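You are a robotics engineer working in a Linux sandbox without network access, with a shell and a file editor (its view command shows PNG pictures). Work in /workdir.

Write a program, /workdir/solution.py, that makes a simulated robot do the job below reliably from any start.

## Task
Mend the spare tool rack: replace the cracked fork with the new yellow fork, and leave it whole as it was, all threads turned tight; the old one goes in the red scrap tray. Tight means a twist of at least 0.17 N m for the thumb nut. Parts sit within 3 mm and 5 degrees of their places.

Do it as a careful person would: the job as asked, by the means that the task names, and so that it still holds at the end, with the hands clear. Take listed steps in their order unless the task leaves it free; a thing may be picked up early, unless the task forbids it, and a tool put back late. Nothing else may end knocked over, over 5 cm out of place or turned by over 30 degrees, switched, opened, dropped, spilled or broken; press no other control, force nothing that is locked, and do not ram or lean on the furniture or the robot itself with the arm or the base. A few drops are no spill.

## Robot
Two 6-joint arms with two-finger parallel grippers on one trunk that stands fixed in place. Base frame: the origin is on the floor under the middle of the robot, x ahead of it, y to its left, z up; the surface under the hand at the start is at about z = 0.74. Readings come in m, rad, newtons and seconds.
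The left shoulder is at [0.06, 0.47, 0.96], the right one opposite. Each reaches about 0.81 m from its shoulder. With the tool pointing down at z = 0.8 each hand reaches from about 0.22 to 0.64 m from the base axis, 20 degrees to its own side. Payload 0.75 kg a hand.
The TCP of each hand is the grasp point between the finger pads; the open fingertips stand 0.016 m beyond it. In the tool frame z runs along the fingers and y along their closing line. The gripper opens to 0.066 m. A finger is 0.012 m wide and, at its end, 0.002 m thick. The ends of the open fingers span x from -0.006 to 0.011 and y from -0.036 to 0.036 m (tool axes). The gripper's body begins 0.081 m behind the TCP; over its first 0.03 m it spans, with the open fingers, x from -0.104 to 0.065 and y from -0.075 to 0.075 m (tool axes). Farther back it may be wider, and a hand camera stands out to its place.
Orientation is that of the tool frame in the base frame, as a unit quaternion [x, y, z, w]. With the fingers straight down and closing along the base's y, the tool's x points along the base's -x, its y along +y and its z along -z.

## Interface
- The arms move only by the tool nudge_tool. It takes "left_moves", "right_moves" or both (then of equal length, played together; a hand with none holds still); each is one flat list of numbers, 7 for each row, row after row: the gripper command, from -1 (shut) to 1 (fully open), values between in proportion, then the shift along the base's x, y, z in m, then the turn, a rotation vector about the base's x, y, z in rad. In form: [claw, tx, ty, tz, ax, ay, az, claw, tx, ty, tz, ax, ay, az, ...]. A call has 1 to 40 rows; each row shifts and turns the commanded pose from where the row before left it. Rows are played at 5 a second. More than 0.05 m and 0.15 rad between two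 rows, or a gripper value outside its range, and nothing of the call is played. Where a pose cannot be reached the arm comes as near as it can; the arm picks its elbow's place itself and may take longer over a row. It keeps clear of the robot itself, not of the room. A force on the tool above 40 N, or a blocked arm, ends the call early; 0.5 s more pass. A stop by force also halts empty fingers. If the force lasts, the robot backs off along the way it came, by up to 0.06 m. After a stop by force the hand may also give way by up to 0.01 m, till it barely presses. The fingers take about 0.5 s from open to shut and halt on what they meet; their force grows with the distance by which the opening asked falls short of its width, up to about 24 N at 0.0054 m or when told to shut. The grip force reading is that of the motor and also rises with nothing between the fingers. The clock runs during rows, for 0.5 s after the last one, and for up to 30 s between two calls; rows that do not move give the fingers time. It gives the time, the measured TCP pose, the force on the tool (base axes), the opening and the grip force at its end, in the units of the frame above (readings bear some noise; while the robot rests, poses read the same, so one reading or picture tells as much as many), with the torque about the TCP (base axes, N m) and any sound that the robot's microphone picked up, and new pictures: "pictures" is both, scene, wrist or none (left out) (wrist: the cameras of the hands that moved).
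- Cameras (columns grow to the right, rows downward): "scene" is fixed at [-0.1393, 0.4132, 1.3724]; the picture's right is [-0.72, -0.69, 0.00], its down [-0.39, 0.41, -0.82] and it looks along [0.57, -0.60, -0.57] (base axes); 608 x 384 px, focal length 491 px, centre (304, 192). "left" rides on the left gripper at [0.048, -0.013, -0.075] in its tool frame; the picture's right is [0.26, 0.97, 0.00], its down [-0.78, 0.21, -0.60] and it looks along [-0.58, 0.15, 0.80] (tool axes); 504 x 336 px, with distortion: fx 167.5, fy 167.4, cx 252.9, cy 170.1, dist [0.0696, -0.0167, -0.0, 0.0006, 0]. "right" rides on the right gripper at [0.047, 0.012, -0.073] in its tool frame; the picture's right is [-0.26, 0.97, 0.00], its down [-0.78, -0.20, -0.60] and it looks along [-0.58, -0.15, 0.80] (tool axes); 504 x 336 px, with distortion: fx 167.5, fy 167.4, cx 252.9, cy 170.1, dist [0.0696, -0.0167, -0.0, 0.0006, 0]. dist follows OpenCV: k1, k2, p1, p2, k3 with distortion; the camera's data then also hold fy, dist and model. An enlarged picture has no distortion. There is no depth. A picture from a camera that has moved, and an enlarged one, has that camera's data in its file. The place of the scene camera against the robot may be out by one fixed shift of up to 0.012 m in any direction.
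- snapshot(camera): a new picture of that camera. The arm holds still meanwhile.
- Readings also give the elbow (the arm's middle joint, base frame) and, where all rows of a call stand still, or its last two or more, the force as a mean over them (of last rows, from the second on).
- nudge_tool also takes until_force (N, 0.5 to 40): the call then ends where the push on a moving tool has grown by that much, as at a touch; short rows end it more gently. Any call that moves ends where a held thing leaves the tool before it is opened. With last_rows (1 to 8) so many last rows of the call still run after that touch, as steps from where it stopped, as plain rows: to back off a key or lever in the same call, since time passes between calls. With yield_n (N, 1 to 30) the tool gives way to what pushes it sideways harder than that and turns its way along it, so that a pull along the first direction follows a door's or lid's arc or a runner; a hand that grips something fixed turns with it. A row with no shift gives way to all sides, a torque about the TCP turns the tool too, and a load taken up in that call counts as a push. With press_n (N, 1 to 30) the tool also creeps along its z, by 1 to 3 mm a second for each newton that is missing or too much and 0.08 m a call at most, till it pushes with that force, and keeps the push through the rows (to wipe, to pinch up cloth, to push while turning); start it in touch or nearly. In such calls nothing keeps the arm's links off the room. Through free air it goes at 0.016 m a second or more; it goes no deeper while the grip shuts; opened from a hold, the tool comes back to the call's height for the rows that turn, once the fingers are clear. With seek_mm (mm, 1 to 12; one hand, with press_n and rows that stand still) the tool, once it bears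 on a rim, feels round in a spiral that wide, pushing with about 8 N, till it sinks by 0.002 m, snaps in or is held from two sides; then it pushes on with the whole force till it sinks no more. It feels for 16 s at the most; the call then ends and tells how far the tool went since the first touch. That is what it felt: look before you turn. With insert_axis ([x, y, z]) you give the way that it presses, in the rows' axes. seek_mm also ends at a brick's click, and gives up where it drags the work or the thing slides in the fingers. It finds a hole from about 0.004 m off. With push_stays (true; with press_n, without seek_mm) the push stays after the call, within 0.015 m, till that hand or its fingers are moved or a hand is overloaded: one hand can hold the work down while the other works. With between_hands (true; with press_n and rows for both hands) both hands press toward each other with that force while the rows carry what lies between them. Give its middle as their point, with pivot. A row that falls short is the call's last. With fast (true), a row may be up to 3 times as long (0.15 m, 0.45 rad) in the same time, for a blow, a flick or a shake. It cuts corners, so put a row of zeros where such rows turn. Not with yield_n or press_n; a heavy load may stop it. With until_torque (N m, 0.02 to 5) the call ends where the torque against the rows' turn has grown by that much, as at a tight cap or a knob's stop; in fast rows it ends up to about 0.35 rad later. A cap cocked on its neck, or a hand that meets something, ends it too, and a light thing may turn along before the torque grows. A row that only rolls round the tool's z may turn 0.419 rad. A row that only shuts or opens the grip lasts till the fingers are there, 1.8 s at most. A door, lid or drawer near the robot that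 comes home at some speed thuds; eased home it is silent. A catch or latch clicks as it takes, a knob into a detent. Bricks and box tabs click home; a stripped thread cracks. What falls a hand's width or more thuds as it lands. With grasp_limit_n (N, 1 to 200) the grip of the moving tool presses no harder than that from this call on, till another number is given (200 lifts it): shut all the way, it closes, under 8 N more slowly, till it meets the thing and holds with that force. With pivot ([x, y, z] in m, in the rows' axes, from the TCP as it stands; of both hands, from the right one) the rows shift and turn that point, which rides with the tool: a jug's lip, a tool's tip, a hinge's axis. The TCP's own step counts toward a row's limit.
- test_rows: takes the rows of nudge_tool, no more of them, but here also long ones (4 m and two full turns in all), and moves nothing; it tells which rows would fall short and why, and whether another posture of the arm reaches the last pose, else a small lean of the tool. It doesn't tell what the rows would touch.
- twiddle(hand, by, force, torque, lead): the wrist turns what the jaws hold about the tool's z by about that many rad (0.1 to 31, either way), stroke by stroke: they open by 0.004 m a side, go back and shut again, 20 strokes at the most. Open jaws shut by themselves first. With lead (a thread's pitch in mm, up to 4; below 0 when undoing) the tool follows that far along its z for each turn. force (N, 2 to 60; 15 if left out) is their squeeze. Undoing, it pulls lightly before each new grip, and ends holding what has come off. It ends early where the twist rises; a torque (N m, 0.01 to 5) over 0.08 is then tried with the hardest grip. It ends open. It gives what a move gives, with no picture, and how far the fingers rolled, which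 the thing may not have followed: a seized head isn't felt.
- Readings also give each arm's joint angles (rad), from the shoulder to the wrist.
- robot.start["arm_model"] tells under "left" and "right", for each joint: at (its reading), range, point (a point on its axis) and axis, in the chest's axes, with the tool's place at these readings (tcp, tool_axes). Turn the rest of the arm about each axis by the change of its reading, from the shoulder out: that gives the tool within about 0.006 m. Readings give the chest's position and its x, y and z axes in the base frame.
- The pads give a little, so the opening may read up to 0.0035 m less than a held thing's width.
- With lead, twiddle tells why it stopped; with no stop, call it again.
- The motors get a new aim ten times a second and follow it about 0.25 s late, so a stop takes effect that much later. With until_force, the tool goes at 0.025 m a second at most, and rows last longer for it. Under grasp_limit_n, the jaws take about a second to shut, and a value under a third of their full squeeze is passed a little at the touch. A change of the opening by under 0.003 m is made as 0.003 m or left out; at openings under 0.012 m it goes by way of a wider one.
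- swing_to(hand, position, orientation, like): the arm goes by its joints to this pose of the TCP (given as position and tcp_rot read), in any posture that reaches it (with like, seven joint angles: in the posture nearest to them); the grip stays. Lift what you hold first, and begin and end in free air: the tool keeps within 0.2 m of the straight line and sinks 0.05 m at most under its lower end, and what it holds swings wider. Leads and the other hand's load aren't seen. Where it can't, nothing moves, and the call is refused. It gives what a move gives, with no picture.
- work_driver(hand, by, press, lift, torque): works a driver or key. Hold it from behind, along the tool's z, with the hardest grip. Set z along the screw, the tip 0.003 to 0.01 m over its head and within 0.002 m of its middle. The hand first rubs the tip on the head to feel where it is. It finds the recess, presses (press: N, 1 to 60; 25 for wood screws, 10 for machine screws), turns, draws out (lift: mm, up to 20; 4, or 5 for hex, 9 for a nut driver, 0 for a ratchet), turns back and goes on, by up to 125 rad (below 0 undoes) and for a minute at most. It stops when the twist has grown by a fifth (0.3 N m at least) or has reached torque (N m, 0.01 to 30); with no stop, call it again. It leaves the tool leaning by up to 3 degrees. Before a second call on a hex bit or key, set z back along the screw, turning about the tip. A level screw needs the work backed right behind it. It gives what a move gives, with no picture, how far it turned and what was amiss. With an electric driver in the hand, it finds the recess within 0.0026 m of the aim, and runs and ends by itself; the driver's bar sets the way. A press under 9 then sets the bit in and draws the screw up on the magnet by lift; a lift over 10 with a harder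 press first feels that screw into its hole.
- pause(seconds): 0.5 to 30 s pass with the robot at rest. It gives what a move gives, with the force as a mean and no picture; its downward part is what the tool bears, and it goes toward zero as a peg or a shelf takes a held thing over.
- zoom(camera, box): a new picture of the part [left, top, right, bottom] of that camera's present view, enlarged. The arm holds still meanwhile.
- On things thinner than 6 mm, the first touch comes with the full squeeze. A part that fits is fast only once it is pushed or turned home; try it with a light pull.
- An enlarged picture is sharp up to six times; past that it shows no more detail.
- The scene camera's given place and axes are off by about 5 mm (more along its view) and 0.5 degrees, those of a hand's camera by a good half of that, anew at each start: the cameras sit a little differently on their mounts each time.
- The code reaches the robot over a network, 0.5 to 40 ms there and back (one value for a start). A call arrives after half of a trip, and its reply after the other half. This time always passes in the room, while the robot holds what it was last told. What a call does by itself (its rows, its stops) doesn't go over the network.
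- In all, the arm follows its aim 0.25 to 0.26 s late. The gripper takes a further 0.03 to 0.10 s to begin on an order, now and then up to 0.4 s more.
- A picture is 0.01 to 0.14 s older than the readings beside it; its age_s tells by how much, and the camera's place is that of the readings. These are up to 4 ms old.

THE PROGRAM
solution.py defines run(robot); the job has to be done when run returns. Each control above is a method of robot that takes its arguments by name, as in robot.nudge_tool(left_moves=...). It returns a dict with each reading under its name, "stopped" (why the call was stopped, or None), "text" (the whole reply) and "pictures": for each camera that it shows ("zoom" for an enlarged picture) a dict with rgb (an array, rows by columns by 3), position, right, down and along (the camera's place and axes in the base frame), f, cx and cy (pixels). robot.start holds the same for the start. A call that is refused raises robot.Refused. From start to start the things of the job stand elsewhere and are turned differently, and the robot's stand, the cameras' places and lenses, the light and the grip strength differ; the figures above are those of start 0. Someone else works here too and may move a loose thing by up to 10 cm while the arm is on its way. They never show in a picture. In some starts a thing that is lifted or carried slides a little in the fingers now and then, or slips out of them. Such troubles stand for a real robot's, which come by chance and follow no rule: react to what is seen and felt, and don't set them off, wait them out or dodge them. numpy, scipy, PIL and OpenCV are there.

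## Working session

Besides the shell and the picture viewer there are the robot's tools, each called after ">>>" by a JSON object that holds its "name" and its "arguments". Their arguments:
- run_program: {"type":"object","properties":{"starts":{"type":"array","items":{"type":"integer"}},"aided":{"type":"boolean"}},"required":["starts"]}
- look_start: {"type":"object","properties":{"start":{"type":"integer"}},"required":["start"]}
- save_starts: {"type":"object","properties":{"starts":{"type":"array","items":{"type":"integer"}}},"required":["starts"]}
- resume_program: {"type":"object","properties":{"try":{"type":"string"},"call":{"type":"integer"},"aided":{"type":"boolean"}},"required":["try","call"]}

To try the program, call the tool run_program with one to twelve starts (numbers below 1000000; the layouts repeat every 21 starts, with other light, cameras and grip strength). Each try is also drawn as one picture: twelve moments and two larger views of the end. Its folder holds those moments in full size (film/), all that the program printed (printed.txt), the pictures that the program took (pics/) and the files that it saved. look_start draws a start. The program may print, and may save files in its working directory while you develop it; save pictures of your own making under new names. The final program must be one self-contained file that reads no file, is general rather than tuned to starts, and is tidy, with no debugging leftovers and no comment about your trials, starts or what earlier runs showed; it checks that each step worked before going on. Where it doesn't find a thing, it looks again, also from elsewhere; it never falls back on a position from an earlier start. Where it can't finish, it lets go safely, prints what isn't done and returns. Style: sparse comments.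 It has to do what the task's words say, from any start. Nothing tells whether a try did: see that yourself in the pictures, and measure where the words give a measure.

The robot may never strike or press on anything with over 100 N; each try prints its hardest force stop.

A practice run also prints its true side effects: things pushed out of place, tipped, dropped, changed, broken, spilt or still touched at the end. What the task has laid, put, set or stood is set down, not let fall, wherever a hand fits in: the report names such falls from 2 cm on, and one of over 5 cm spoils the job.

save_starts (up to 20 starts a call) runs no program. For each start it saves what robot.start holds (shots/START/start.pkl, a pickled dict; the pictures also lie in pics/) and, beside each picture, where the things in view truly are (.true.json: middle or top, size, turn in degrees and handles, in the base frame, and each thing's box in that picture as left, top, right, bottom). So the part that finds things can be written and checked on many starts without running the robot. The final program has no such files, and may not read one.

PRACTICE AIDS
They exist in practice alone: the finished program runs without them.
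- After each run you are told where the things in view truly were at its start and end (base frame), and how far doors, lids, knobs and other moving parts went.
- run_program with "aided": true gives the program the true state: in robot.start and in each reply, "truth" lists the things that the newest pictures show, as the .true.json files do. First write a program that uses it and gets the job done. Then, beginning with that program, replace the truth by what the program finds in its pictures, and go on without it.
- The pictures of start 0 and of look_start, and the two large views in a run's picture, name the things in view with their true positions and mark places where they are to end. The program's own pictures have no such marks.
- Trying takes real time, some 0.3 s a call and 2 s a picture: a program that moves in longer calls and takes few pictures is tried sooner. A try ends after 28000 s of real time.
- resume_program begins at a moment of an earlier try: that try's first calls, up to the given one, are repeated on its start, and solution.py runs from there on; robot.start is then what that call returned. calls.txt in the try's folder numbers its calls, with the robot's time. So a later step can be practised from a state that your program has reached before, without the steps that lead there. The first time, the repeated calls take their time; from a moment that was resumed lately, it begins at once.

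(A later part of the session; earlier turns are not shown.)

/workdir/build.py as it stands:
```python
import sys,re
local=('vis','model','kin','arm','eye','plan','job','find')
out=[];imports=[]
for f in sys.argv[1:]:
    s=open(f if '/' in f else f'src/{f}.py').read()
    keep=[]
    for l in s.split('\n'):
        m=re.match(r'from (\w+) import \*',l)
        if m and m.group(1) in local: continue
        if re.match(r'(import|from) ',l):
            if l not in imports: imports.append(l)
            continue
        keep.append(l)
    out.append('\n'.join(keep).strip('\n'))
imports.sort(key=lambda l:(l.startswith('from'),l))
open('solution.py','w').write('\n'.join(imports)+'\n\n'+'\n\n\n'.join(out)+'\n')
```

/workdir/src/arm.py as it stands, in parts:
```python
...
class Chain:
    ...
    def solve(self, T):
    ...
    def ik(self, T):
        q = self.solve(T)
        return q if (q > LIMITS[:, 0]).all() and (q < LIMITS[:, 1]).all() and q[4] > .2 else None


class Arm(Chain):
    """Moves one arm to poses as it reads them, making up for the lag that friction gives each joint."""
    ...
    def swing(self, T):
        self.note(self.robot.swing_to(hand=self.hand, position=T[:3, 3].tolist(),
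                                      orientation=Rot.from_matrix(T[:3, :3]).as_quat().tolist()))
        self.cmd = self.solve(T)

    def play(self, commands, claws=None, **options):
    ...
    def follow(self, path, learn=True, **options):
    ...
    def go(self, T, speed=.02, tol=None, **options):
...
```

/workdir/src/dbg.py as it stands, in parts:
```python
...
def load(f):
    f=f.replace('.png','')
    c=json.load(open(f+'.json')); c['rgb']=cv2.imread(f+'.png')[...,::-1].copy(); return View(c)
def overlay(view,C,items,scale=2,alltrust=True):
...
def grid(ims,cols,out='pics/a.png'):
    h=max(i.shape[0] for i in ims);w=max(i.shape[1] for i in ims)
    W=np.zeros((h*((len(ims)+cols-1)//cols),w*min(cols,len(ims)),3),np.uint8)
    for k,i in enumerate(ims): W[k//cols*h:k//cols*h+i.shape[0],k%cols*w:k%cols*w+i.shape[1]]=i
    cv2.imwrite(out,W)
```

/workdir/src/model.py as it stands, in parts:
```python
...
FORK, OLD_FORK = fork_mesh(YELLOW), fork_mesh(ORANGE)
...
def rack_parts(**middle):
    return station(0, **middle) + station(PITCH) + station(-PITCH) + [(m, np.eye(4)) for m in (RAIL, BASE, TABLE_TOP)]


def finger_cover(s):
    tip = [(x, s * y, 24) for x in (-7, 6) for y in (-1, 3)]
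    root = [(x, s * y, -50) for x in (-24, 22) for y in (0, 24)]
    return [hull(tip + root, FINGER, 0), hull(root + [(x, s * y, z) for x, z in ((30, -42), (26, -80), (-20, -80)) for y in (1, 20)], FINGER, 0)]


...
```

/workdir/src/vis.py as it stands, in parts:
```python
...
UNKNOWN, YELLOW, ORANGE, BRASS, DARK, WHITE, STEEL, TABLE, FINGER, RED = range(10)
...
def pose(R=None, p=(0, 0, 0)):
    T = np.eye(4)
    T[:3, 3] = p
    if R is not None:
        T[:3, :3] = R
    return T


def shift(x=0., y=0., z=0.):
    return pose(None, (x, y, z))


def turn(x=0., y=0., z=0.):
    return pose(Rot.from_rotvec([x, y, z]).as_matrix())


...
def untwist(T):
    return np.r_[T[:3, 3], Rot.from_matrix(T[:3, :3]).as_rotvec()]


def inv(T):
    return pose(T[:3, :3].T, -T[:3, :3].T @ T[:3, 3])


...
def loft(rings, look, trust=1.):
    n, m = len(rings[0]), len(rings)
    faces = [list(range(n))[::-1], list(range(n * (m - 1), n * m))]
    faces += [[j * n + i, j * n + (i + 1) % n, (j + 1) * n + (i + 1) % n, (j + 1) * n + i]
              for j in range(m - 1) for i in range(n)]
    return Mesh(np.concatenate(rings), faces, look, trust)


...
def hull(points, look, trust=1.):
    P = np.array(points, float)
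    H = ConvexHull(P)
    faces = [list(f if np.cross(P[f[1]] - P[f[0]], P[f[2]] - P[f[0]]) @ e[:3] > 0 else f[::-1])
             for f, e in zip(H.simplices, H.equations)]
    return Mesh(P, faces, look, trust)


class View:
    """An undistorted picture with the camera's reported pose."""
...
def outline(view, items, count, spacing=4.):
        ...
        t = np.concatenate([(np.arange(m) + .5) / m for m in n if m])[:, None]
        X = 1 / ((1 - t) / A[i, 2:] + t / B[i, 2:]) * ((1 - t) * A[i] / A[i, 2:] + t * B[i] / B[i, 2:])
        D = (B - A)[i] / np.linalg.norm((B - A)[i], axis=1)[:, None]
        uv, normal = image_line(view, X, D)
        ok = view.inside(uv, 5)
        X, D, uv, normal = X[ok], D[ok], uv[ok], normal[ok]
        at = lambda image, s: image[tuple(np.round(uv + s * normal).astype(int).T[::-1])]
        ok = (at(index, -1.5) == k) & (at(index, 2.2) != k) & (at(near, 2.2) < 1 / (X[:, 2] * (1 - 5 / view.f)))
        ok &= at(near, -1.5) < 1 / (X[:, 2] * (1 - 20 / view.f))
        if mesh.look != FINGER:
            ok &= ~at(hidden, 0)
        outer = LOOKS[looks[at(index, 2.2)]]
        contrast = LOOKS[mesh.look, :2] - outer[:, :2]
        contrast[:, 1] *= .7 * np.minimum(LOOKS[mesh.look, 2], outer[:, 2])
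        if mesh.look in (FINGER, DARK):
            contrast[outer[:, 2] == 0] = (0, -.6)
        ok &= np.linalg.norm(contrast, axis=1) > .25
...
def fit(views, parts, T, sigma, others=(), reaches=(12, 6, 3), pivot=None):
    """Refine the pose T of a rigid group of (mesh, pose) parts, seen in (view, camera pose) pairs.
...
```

View /workdir/pics/a.png

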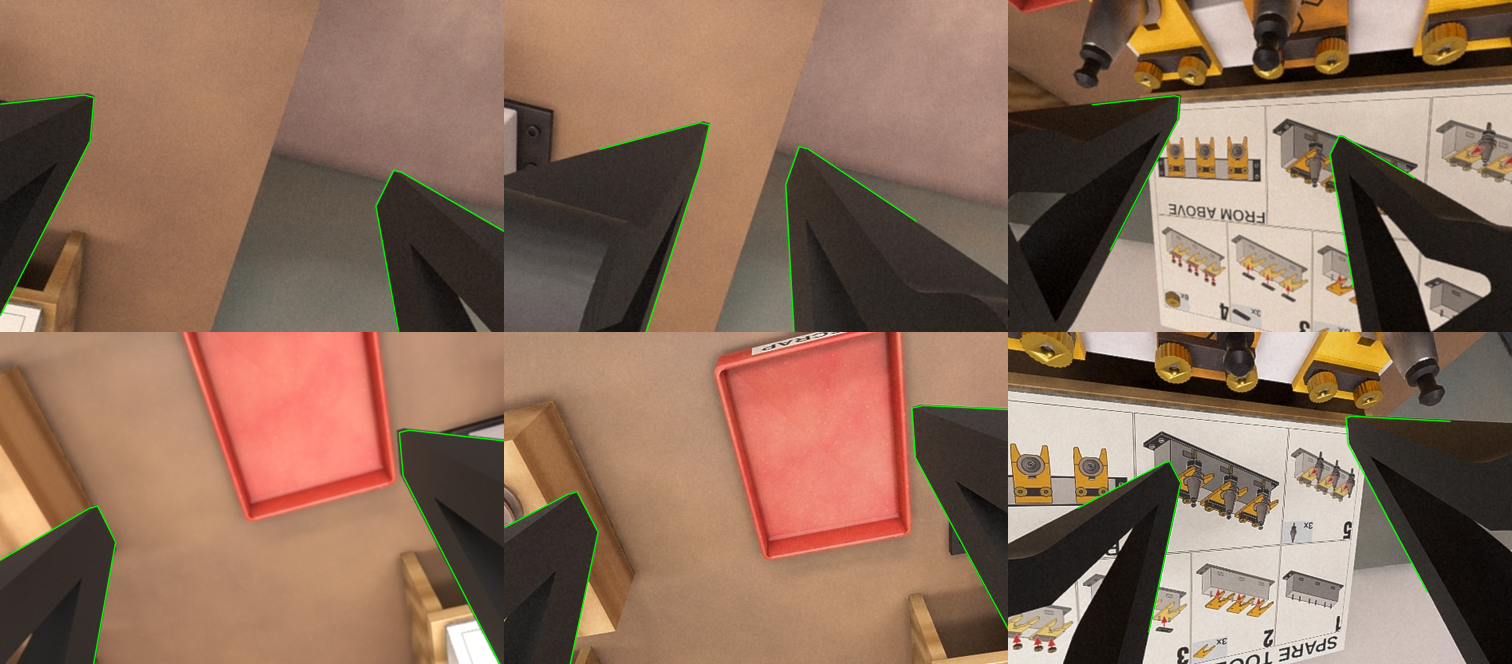

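```bash
cd /workdir
python3 - <<'E'
s=open('src/model.py').read()
s=s[:s.index('def finger_cover')]+'''def finger_meshes(s):
    flip = lambda ring: [(x, s * y, z) for x, y, z in ring[::s]]
    tip = loft([flip([(-13.1, 3, -14), (13.4, 3, -14), (13.4, 15.9, -14), (-6, 14, -14)]),
                flip([(-2.1, 0, 15.9), (7.7, 0, 16), (7.7, 1.95, 16), (-2.1, 1.95, 15.9)])], FINGER)
    neck = [(-12.5, 3.3, -13), (13, 3.3, -13), (13, 15, -13), (-25, 6, -50), (17, 6, -38), (17, 27, -38), (-20, 25, -50)]
    root = [(-22, 6, -50), (-22, 26, -50)] + [(x, y, z) for x, z in ((18, -35), (28, -42), (28, -52), (20, -82), (-16, -82))
                                              for y in (4, 27)]
    return [tip] + [hull(flip(part), FINGER, 0) for part in (neck, root)]


FINGERS = {s: finger_meshes(s) for s in (-1, 1)}


def fingers(width):
    return [(m, shift(y=s * width / 2)) for s in (-1, 1) for m in FINGERS[s]]
'''
open('src/model.py','w').write(s)
s=open('src/vis.py').read()
s=s.replace("""        ok &= at(near, -1.5)""","""        ok &= looks[at(index, 2.2)] != mesh.look
        ok &= at(near, -1.5)""")
open('src/vis.py','w').write(s)
E
cat > /tmp/t.py <<'E'
import sys,time,pickle; sys.path.insert(0,'src')
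from dbg import *
from arm import *
np.set_printoptions(precision=1,suppress=True,linewidth=200)
parts=rack_parts(fork=OLD_FORK)
ims=[]
for st in (0,7):
  rack,data,logs=pickle.load(open(f'runs/007_start{st}/log.pkl','rb'))
  for h in ('left','right'):
    ch=Chain(h)
    for d in [d for d in data if d['h']==h and d['tag']=='fingers2'][:2][::-1]:
        v=View(d['pic']); C=inv(d['read'])@v.T
        K,sh,sd=fit([(v,C)],fingers(d['w']),np.eye(4),[.004]*3+[.003]*3,reaches=(24,12,6,3,3),pivot=C)
        print('cal',1000*untwist(inv(K)@C)[:3]-1000*C[:3,3],sh,sd*1000)
    mount=inv(K)@C
    if h=='left': ims.append(overlay(v,mount,fingers(d['w']),1.2))
    E=np.eye(4)
    for k,d in enumerate([d for d in data if d['h']==h and d['tag']=='rack']):
        if k not in (0,1,2,6,7,8,9,10,11,12): continue
        v=View(d['pic']); read=d['read']
        oth=[(m,read@L) for m,L in fingers(d['w'])]
        T0=read@inv(E)@inv(read)@rack
        T,sh,sd=fit([(v,read@mount)],parts,T0,[.008]*3+[.06]*3,oth,reaches=(30,20,12,6,3),pivot=inv(T0)@read)
        true=rack@inv(T)@read
        if sh>.5: E=inv(read)@true
        print(st,h,k,'pos',1000*(true-read)[:3,3],'dq',1000*(ch.solve(true)-d['q']),'share %.2f'%sh,'lag',1000*(d['q']-d['cmd']),d['q'][3:])
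        if st==0 and h=='left' and k==0: ims.append(overlay(v,read@mount,[(m,T@L) for m,L in parts]+oth,1.2))
grid(ims[:6],3)
E
python3 /tmp/t.py
```

```text
cal [ 4.7 -0.3 -6.5] 0.9375 [0.3 0.3 0.4 2.8 2.9 2. ]
cal [ 4.5 -0.3 -6.2] 0.9714285714285714 [0.3 0.3 0.3 2.9 2.9 2. ]
0 left 0 pos [ 2.2  3.8 -4.5] dq [-9.9  6.  -0.4 13.   9.2  2.8] share 0.74 lag [-2.8  6.9 10.9  7.2 -1.4 -1.7] [-0.5  1.3  1.3]
0 left 1 pos [ 3.6  3.3 -3.8] dq [-16.1  15.7 -25.2  29.8  23.8 -12.8] share 0.73 lag [-1.   3.8 16.6  1.3 -2.6  0.2] [-0.5  1.3  1.2]
0 left 2 pos [ 4.5  3.5 -4.1] dq [-17.9  16.1 -25.9  42.7  30.8 -22.4] share 0.71 lag [ 2.9 44.6  1.3  0.2  0.  -1.4] [-0.4  0.8  0.7]
0 left 6 pos [ 3.3  4.  -3.5] dq [-18.    9.4 -14.7  33.4  16.5 -15.7] share 0.75 lag [-1.9 50.3 -0.1  3.2  2.6 -4. ] [-0.5  1.2  1.2]
0 left 7 pos [ 2.4  4.2 -4.3] dq [-11.5   3.8   1.9  15.5   6.8   0.1] share 0.75 lag [ 3.8 48.1  6.5 -0.6 -1.6  2.5] [-0.5  1.3  1.3]
0 left 8 pos [ 3.3  7.1 -5.6] dq [ -4.2   6.5  21.9 -31.    9.5  41.7] share 0.71 lag [ 0.3  2.2 17.2  0.9 -5.8  3.4] [-1.2  0.9  1.9]
0 left 9 pos [ 4.4  6.2 -5. ] dq [ -2.7  11.5  10.4 -28.8  28.3  46. ] share 0.60 lag [ 1.1 43.7  0.1 -1.8 -0.8  9.9] [-1.6  0.6  2. ]
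0 left 10 pos [ 2.6  7.  -6.2] dq [  0.   11.6  20.1 -37.7  19.1  54.1] share 0.69 lag [-3.6 47.1 -4.3  5.8  0.3 -1.3] [-1.2  0.9  1.9]
0 left 11 pos [-0.3  5.  -5.8] dq [  4.1  -8.2  39.6 -27.3 -25.5  41.6] share 0.77 lag [-1.9  3.6 17.5  0.  -8.2  5.7] [-0.4  1.1  1.3]
0 left 12 pos [-1.5  5.1 -7. ] dq [  6.7 -12.4  50.6 -27.6 -25.5  47.1] share 0.76 lag [ 1.3 45.9 12.9  3.2 -0.6 -2.2] [-0.5  1.3  1.3]
cal [ 5.2  1.1 -7.5] 0.9375 [0.3 0.3 0.4 2.9 2.9 2.3]
cal [ 5.2  1.2 -7.6] 0.9130434782608695 [0.3 0.3 0.3 2.9 2.9 2. ]
0 right 0 pos [-4.6  0.4 -1.9] dq [  8.  -20.2  43.1  -5.8 -37.   49.8] share 0.73 lag [-1.9  4.5  9.   1.1 -3.5  3. ] [-0.5  1.3  1.3]
0 right 1 pos [-1.9  0.1 -0.3] dq [ -7.2 -15.1  20.6  31.6 -20.6  18.7] share 0.72 lag [ 1.1 52.1 -2.5  5.6  1.2 -6.8] [-0.5  1.3  1.2]
0 right 2 pos [0.7 0.6 1.2] dq [-14.5   0.9 -12.9  58.9   4.   -9. ] share 0.72 lag [-3.5  8.4  0.3  3.2 -0.8 -0.5] [-0.4  0.8  0.7]
0 right 6 pos [-0.9  0.1 -0.6] dq [-10.9 -10.6  11.8  37.8 -18.8   7. ] share 0.71 lag [ 4.4  5.2  9.3 -4.  -3.9  7.7] [-0.5  1.2  1.2]
0 right 7 pos [-2.2 -0.2 -0.4] dq [ -5.8 -17.1  24.   26.2 -25.9  16.8] share 0.77 lag [ 4.4 47.   3.9  3.4 -1.5  6.1] [-0.5  1.3  1.3]
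0 right 8 pos [-4.2 -1.8 -3.3] dq [  9.4  -2.7  26.5 -30.6  -4.4  76.9] share 0.73 lag [ 0.4 49.7 10.   2.9 -2.3  5.6] [-1.2  0.9  1.9]
0 right 9 pos [-3.4 -1.8 -2.7] dq [  9.9   2.4  22.5 -62.6  14.3  98.4] share 0.56 lag [ 5.4  5.6  9.8 15.8  7.7 -9.6] [-1.5  0.6  2. ]
0 right 10 pos [-4.9 -1.4 -3.1] dq [ 12.6   0.7  21.4 -28.8   4.7  77.5] share 0.72 lag [ 2.5  6.8  2.6 -0.   1.2  2.7] [-1.2  0.9  1.9]
0 right 11 pos [-5.9  0.9 -2. ] dq [ 14.2 -21.5  49.7 -19.  -48.8  60.9] share 0.72 lag [ 4.  52.5 -4.1  5.5 10.9 -0.4] [-0.4  1.2  1.3]
0 right 12 pos [-5.  -1.  -1.9] dq [  7.5 -29.1  57.5  -6.4 -48.5  49.6] share 0.77 lag [ 4.8  3.4  8.   0.1 -4.   6.9] [-0.5  1.3  1.3]
cal [ 2.2 -2.9 -0.6] 0.9940119760479041 [0.3 0.3 0.3 2.6 2.9 1.7]
cal [ 2.2 -2.9 -0.8] 0.9781021897810219 [0.3 0.3 0.2 2.8 2.8 1.7]
7 left 0 pos [ 8.  14.  -3.3] dq [-35.   23.6 -48.8  45.4  77.5 -21.3] share 0.85 lag [-4.6 44.8 15.6  8.2 -4.6 -7.7] [-0.5  1.3  1.2]
7 left 1 pos [ 7.4 13.2 -4.8] dq [-34.6  50.6 -99.9  50.3 105.8 -34.6] share 0.84 lag [ 2.8 48.1  2.6  3.2  2.5  0.8] [-0.5  1.3  1.1]
7 left 2 pos [ 9.8 12.7 -6.7] dq [-37.8  36.7 -70.4  70.7  99.9 -43.9] share 0.81 lag [ 2.5  1.9 -0.7  2.1  6.3 -1.2] [-0.3  0.9  0.6]
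7 left 6 pos [ 7.9 14.1 -4.7] dq [-38.5  31.3 -61.4  55.9  81.5 -35.4] share 0.83 lag [ -2.8  52.2 -12.7   6.    7.5  -6.1] [-0.5  1.2  1.1]
7 left 7 pos [ 8.9 14.8 -2.7] dq [-39.3  20.5 -46.5  51.9  74.8 -28.2] share 0.83 lag [-5.4  5.5 17.3 11.3 -0.6 -7.5] [-0.5  1.3  1.2]
7 left 8 pos [16.5 16.9  0.4] dq [-29.3   8.8 -13.7  15.5  52.4   6.2] share 0.69 lag [ 6.4  5.9 11.7  8.   4.1 -3.7] [-1.2  0.9  1.9]
7 left 9 pos [22.9 14.   3.1] dq [-32.1  11.  -19.9  16.5  52.1   6.5] share 0.78 lag [ 2.8  2.2  8.9  3.3 -0.7 -0.6] [-1.6  0.5  2. ]
7 left 10 pos [16.3 17.1  0.1] dq [-29.6   8.2 -11.6  14.9  50.3   7.2] share 0.70 lag [ 4.4 38.9 -0.8  6.9  4.8 -0.6] [-1.2  0.9  1.9]
7 left 11 pos [ 5.5 15.  -3.9] dq [-24.8  -4.   14.8  13.3  27.    0.1] share 0.79 lag [ 3.4 46.7  3.2  2.4  4.8  0.7] [-0.3  1.2  1.2]
7 left 12 pos [ 7.5 14.6 -3.9] dq [-31.3  10.5 -18.9  32.8  55.5 -14. ] share 0.85 lag [-5.6  7.6 14.7  8.6 -5.9 -0.8] [-0.5  1.3  1.2]
cal [-3.4  0.5  2.4] 0.9942196531791907 [0.3 0.3 0.3 2.6 2.9 1.7]
cal [-3.4  0.5  2.2] 0.95 [0.3 0.3 0.2 2.9 2.8 1.8]
7 right 0 pos [-0.7 -0.   0.3] dq [ -0.4  -6.1   9.    4.   -7.6 -29.7] share 0.83 lag [ 1.1 53.   0.2  7.4  2.  -0.3] [-0.5  1.3  1.2]
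7 right 1 pos [0.9 0.8 0.9] dq [ -4.6  20.5 -46.2  15.9  28.6 -45.4] share 0.81 lag [-0.7 14.7  5.2  3.7  7.9 -2.1] [-0.4  1.4  1. ]
7 right 2 pos [0.6 0.5 1.1] dq [ -4.7   7.8 -22.2  22.9  20.4 -44.4] share 0.78 lag [ 0.2 47.1 14.2 -1.3 -2.   2.1] [-0.3  0.9  0.6]
7 right 6 pos [0.7 0.4 0.7] dq [ -5.8   6.8 -19.5  19.9  13.  -45.1] share 0.80 lag [-4.7 54.6 -7.2  8.5  3.6 -6.7] [-0.5  1.3  1.1]
7 right 7 pos [-0.6 -0.1  0.4] dq [ -1.1  -4.6   5.2   6.   -4.3 -31.6] share 0.82 lag [-3.6 48.1  8.3  5.4 -6.5 -2.3] [-0.5  1.3  1.2]
7 right 8 pos [-3.4  1.5 -0.1] dq [  8.6   0.3   5.1 -13.1   3.  -10.6] share 0.74 lag [-1.2 51.4 -2.8  7.9  6.1 -3.5] [-1.2  0.9  1.8]
7 right 9 pos [-4.2  2.1 -0.6] dq [ 12.8   3.2  -0.5  -2.5  14.  -18.1] share 0.71 lag [  1.2  -0.1  12.7  12.8   1.2 -10.6] [-1.5  0.5  1.9]
7 right 10 pos [-3.6  1.7 -0.7] dq [ 10.9   3.7   4.8 -20.8   8.1  -0. ] share 0.76 lag [ 4.2 44.8 19.3 -2.  -2.4 10.1] [-1.2  0.9  1.9]
7 right 11 pos [-2.3  1.8 -2.2] dq [ 14.2  -0.2  14.1 -31.4 -14.1   2. ] share 0.79 lag [-3.6  4.8  3.   9.4  4.6 -4.2] [-0.3  1.2  1.2]
7 right 12 pos [-1.8 -0.3 -0.4] dq [  3.5 -12.3  24.7  -5.7 -19.1 -24.1] share 0.86 lag [ 1.3 47.7 -0.5  3.2  0.8 -6.7] [-0.5  1.3  1.2]
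```

View /workdir/pics/a.png

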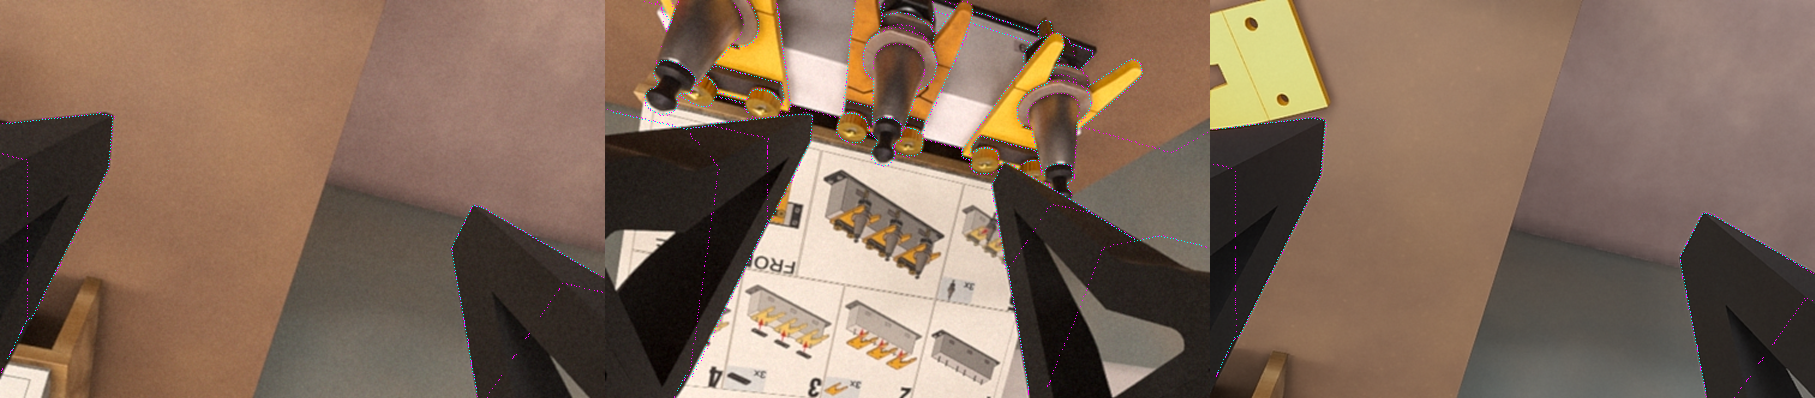

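```bash
cd /workdir; cat > /tmp/main.py <<'E'
import pickle
def tool(p,az,tilt):
    return pose(None,p)@turn(z=np.radians(az))@turn(y=-np.radians(tilt))@turn(y=np.pi)
def run(robot):
    f=[t for t in robot.start['truth'] if t['name']=='cracked fork'][0]
    rack=pose(None,f['centre'])@turn(z=np.radians(f['yaw']-90))@shift(.018,0,-.004)
    arms={h:Arm(robot,h) for h in ('left','right')}
    data=[]
    home={h:tool((.3,-.3*a.sign,1.05),0,0) for h,a in arms.items()}
    for h,a in arms.items(): a.swing(home[h])
    h='left';a=arms[h]
    def shot(tag,box=(90,30,414,246)):
        pic=robot.zoom(camera=h,box=list(box))['pictures']['zoom']
        data.append(dict(h=h,tag=tag,read=a.read,q=a.q,cmd=a.cmd,pic=pic,w=a.width))
    a.go(rack@tool((-.14,0,.13),0,30))
    T=rack@tool((-.15,0,.08),0,35); a.go(T); q0=a.ik(T)
    for j in range(6):
        for s in (1,-1):
            q=q0.copy(); q[j]+=s*(.04 if j<3 else .12)
            a.follow([q]); a.follow([(q+q0)/2,q0]); shot((j,s))
    c0=a.cmd.copy()
    out=[]
    for extra in (0,3):
      for j in (0,1,2,4):
        for i in range(6):
            c=c0.copy(); c[j]+=.06 if j==1 else .03
            a.play([c]); a.play([c0]*(1+extra)); out.append((extra,j,a.q-c0,a.read[:3,3]-T[:3,3]))
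    for i in range(8):
        a.play([c0]); out.append((9,9,a.q-c0,a.read[:3,3]-T[:3,3]))
    for i in range(30):
        c0=c0+np.array([.001,0,0,0,0,0]); a.play([c0]); out.append((8,8,a.q-c0,a.read[:3,3]-T[:3,3]))
    pickle.dump((rack,data,out),open('log.pkl','wb'))
E
python3 build.py vis model arm /tmp/main.py
```

```text
(no output)
```

>>> {"name": "run_program", "arguments": {"starts": [7], "aided": true}}

```text
start 7: the program ran to its end; ended at 144 s after 174 calls; force stops 0; side effects: none; picture: runs/008_start7/film.png
truly, at the start (base frame, m): yellow fork middle [0.497, 0.111, 0.849], turned 90.0 degrees; clamp strip middle [0.515, 0.111, 0.858], turned -90.0 degrees; spare tool holder middle [0.458, 0.111, 0.849], turned -90.0 degrees; yellow fork middle [0.374, 0.176, 0.744], turned -152.0 degrees; clamp strip middle [0.515, 0.003, 0.858], turned -90.0 degrees; spare tool holder middle [0.458, 0.003, 0.849], turned -90.0 degrees; yellow fork middle [0.497, -0.106, 0.849], turned 90.0 degrees; clamp strip middle [0.515, -0.106, 0.858], turned -90.0 degrees; spare tool holder middle [0.458, -0.106, 0.849], turned -90.0 degrees; thumb nut middle [0.515, 0.134, 0.869], turned -90.0 degrees; thumb nut middle [0.515, 0.09, 0.869], turned -90.0 degrees; thumb nut middle [0.515, 0.025, 0.869], turned -90.0 degrees; thumb nut middle [0.515, -0.019, 0.869], turned -90.0 degrees; thumb nut middle [0.515, -0.083, 0.869], turned -90.0 degrees; thumb nut middle [0.515, -0.127, 0.869], turned -90.0 degrees; cracked fork middle [0.497, 0.003, 0.849], turned 90.0 degrees
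truly, at the end (base frame, m): yellow fork middle [0.497, 0.111, 0.849], turned 90.0 degrees; clamp strip middle [0.515, 0.111, 0.858], turned -90.0 degrees; spare tool holder middle [0.458, 0.111, 0.849], turned -90.0 degrees; yellow fork middle [0.374, 0.176, 0.744], turned -152.0 degrees; clamp strip middle [0.515, 0.003, 0.858], turned -90.0 degrees; spare tool holder middle [0.458, 0.003, 0.849], turned -90.0 degrees; yellow fork middle [0.497, -0.106, 0.849], turned 90.0 degrees; clamp strip middle [0.515, -0.106, 0.858], turned -90.0 degrees; spare tool holder middle [0.458, -0.106, 0.849], turned -90.0 degrees; thumb nut middle [0.515, 0.134, 0.869], turned -90.0 degrees; thumb nut middle [0.515, 0.09, 0.869], turned -90.0 degrees; thumb nut middle [0.515, 0.025, 0.869], turned -90.0 degrees; thumb nut middle [0.515, -0.019, 0.869], turned -90.0 degrees; thumb nut middle [0.515, -0.083, 0.869], turned -90.0 degrees; thumb nut middle [0.515, -0.127, 0.869], turned -90.0 degrees; cracked fork middle [0.497, 0.003, 0.849], turned 90.0 degrees
```

```bash
cd /workdir; cat > /tmp/t.py <<'E'
import sys,time,pickle; sys.path.insert(0,'src')
from dbg import *
from arm import *
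np.set_printoptions(precision=1,suppress=True,linewidth=200)
parts=rack_parts(fork=OLD_FORK)
rack,data,out=pickle.load(open(f'runs/008_start7/log.pkl','rb'))
ch=Chain('left');E=np.eye(4)
for d in data:
        v=View(d['pic']); read=d['read']; mount=shift(.0022,-.0029,-.0007)@inv(read)@v.T
        oth=[(m,read@L) for m,L in fingers(d['w'])]
        T0=read@inv(E)@inv(read)@rack
        T,sh,sd=fit([(v,read@mount)],parts,T0,[.008]*3+[.06]*3,oth,reaches=(30,20,12,6,3,3),pivot=inv(T0)@read)
        true=rack@inv(T)@read
        if sh>.5: E=inv(read)@true
        print(d['tag'],'pos',1000*(true-read)[:3,3],'rot',np.degrees(untwist(E)[3:]),'dq',1000*(ch.solve(true)-d['q']),'share %.2f'%sh)
for i in range(0,48,6):
    print(out[i][:2],'lag',np.array([1000*o[2][o[1]] for o in out[i:i+6]]),'sd q',1000*np.std([o[2] for o in out[i:i+6]],0),'sd p',1000*np.std([o[3] for o in out[i:i+6]],0))
print(1000*np.array([o[3] for o in out[48:56]]).T)
print(1000*np.array([o[2] for o in out[56:]]).T[:3])
E
python3 /tmp/t.py
```

```text
(0, 1) pos [ 7.2 16.4 -4.8] rot [-3.3  0.6 -2. ] dq [-20.6   0.4  13.   -0.   35.1  24.5] share 0.80
(0, -1) pos [ 7.4 16.9 -4.4] rot [-3.   0.7 -1.9] dq [-22.5  -5.   20.3   2.   27.7  21.3] share 0.80
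(1, 1) pos [ 7.3 17.  -4.7] rot [-3.   0.7 -1.9] dq [-22.3  -4.8  20.4   2.1  28.4  22.1] share 0.81
(1, -1) pos [ 7.4 16.8 -4.3] rot [-3.   0.6 -1.9] dq [-22.1  -4.   18.5   1.1  29.4  21.7] share 0.79
(2, 1) pos [ 7.4 17.1 -4.1] rot [-3.   0.7 -1.8] dq [-23.2  -6.   20.2   3.9  28.4  18.1] share 0.81
(2, -1) pos [ 7.4 17.2 -4.5] rot [-3.1  0.7 -1.9] dq [-22.6  -4.4  19.2   2.1  29.9  22.1] share 0.79
(3, 1) pos [ 7.2 16.4 -4.4] rot [-3.1  0.6 -1.9] dq [-21.4  -2.   15.4   1.4  32.2  22. ] share 0.80
(3, -1) pos [ 7.3 17.  -4.5] rot [-3.   0.6 -1.9] dq [-22.2  -4.9  20.4   1.4  28.6  22.3] share 0.80
(4, 1) pos [ 7.2 17.1 -4.2] rot [-3.   0.7 -1.8] dq [-22.6  -5.6  20.8   2.1  28.   20.5] share 0.81
(4, -1) pos [ 7.3 16.9 -4.2] rot [-3.   0.7 -1.8] dq [-22.5  -4.9  19.3   2.4  28.8  20.2] share 0.80
(5, 1) pos [ 7.2 16.5 -4.4] rot [-3.1  0.6 -1.9] dq [-21.4  -3.1  17.1   1.1  30.8  22.3] share 0.81
(5, -1) pos [ 7.3 16.9 -4.7] rot [-3.1  0.6 -1.9] dq [-22.1  -3.4  18.4   1.6  30.   22.6] share 0.80
(0, 0) lag [4.4 7.6 5.3 7.2 5.6 2.7] sd q [1.7 1.  1.8 2.4 3.6 4.1] sd p [0.6 1.  0.4]
(0, 1) lag [39.7 33.8 33.6 42.8 49.2 46.9] sd q [0.8 6.  7.  1.5 4.7 3.5] sd p [0.5 1.  2.1]
(0, 2) lag [19.4 16.6 24.2 17.2 13.1 14.3] sd q [1.6 1.7 3.6 2.4 0.8 4.1] sd p [1.  0.7 1.9]
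(0, 4) lag [13.   9.   9.3 -0.4  3.8 12.7] sd q [0.4 1.1 1.7 0.9 4.8 1.1] sd p [0.1 0.9 0.4]
(3, 0) lag [5.3 1.8 3.4 0.6 0.7 0.9] sd q [1.7 1.  2.3 1.9 1.9 3. ] sd p [0.6 0.9 0.5]
(3, 1) lag [48.2 49.4 52.4 46.6 53.4 51.2] sd q [1.6 2.4 3.4 2.7 2.9 5. ] sd p [0.7 0.6 1.5]
(3, 2) lag [11.6  4.   5.1  8.8  9.6 10.2] sd q [1.3 1.7 2.7 1.2 2.3 2.4] sd p [0.7 0.8 1.3]
(3, 4) lag [2.2 0.7 7.9 2.4 5.9 2.8] sd q [0.2 1.2 1.8 0.7 2.5 1.3] sd p [0.1 0.4 1. ]
[[0.8 0.8 0.8 0.7 0.7 0.7 0.9 0.9]
 [2.7 2.7 2.7 2.7 2.7 2.6 2.7 2.7]
 [2.9 3.  3.1 3.1 3.2 3.3 3.4 3.5]]
[[-2.8 -2.7 -1.  -1.3 -2.1 -2.  -0.7 -1.5 -2.6 -0.7 -1.2 -2.1 -1.5 -2.  -0.  -0.6 -0.9 -1.3 -2.3 -2.6 -2.8 -2.2 -1.8 -1.1 -1.  -1.4 -0.1 -0.9 -1.5 -1.4]
 [33.5 34.1 33.5 32.5 33.4 33.3 32.7 32.7 31.1 33.5 33.3 32.9 31.3 31.4 33.6 33.7 33.8 32.3 31.1 31.6 32.4 31.4 32.1 31.9 32.  31.7 31.5 31.4 31.1 30.7]
 [ 7.6  5.8  6.1  7.2  4.9  5.9  5.5  4.8  7.2  2.8  2.3  2.4  4.8  4.7  1.5  1.4  0.8  2.3  4.1  2.9  2.3  2.9  1.   1.   1.   1.   1.1  1.3  1.7  3.8]]
```

```bash
cd /workdir; ls; wc -l src/*.py; cat build.py
```

```text
build.py
mont.py
pics
runs
shots
solution.py
src
start0
truths.txt
  141 src/arm.py
   26 src/dbg.py
   30 src/kin.py
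   58 src/model.py
  264 src/vis.py
  519 total
import sys,re
local=('vis','model','kin','arm','eye','plan','job','find')
out=[];imports=[]
for f in sys.argv[1:]:
    s=open(f if '/' in f else f'src/{f}.py').read()
    keep=[]
    for l in s.split('\n'):
        m=re.match(r'from (\w+) import \*',l)
        if m and m.group(1) in local: continue
        if re.match(r'(import|from) ',l):
            if l not in imports: imports.append(l)
            continue
        keep.append(l)
    out.append('\n'.join(keep).strip('\n'))
imports.sort(key=lambda l:(l.startswith('from'),l))
open('solution.py','w').write('\n'.join(imports)+'\n\n'+'\n\n\n'.join(out)+'\n')
```

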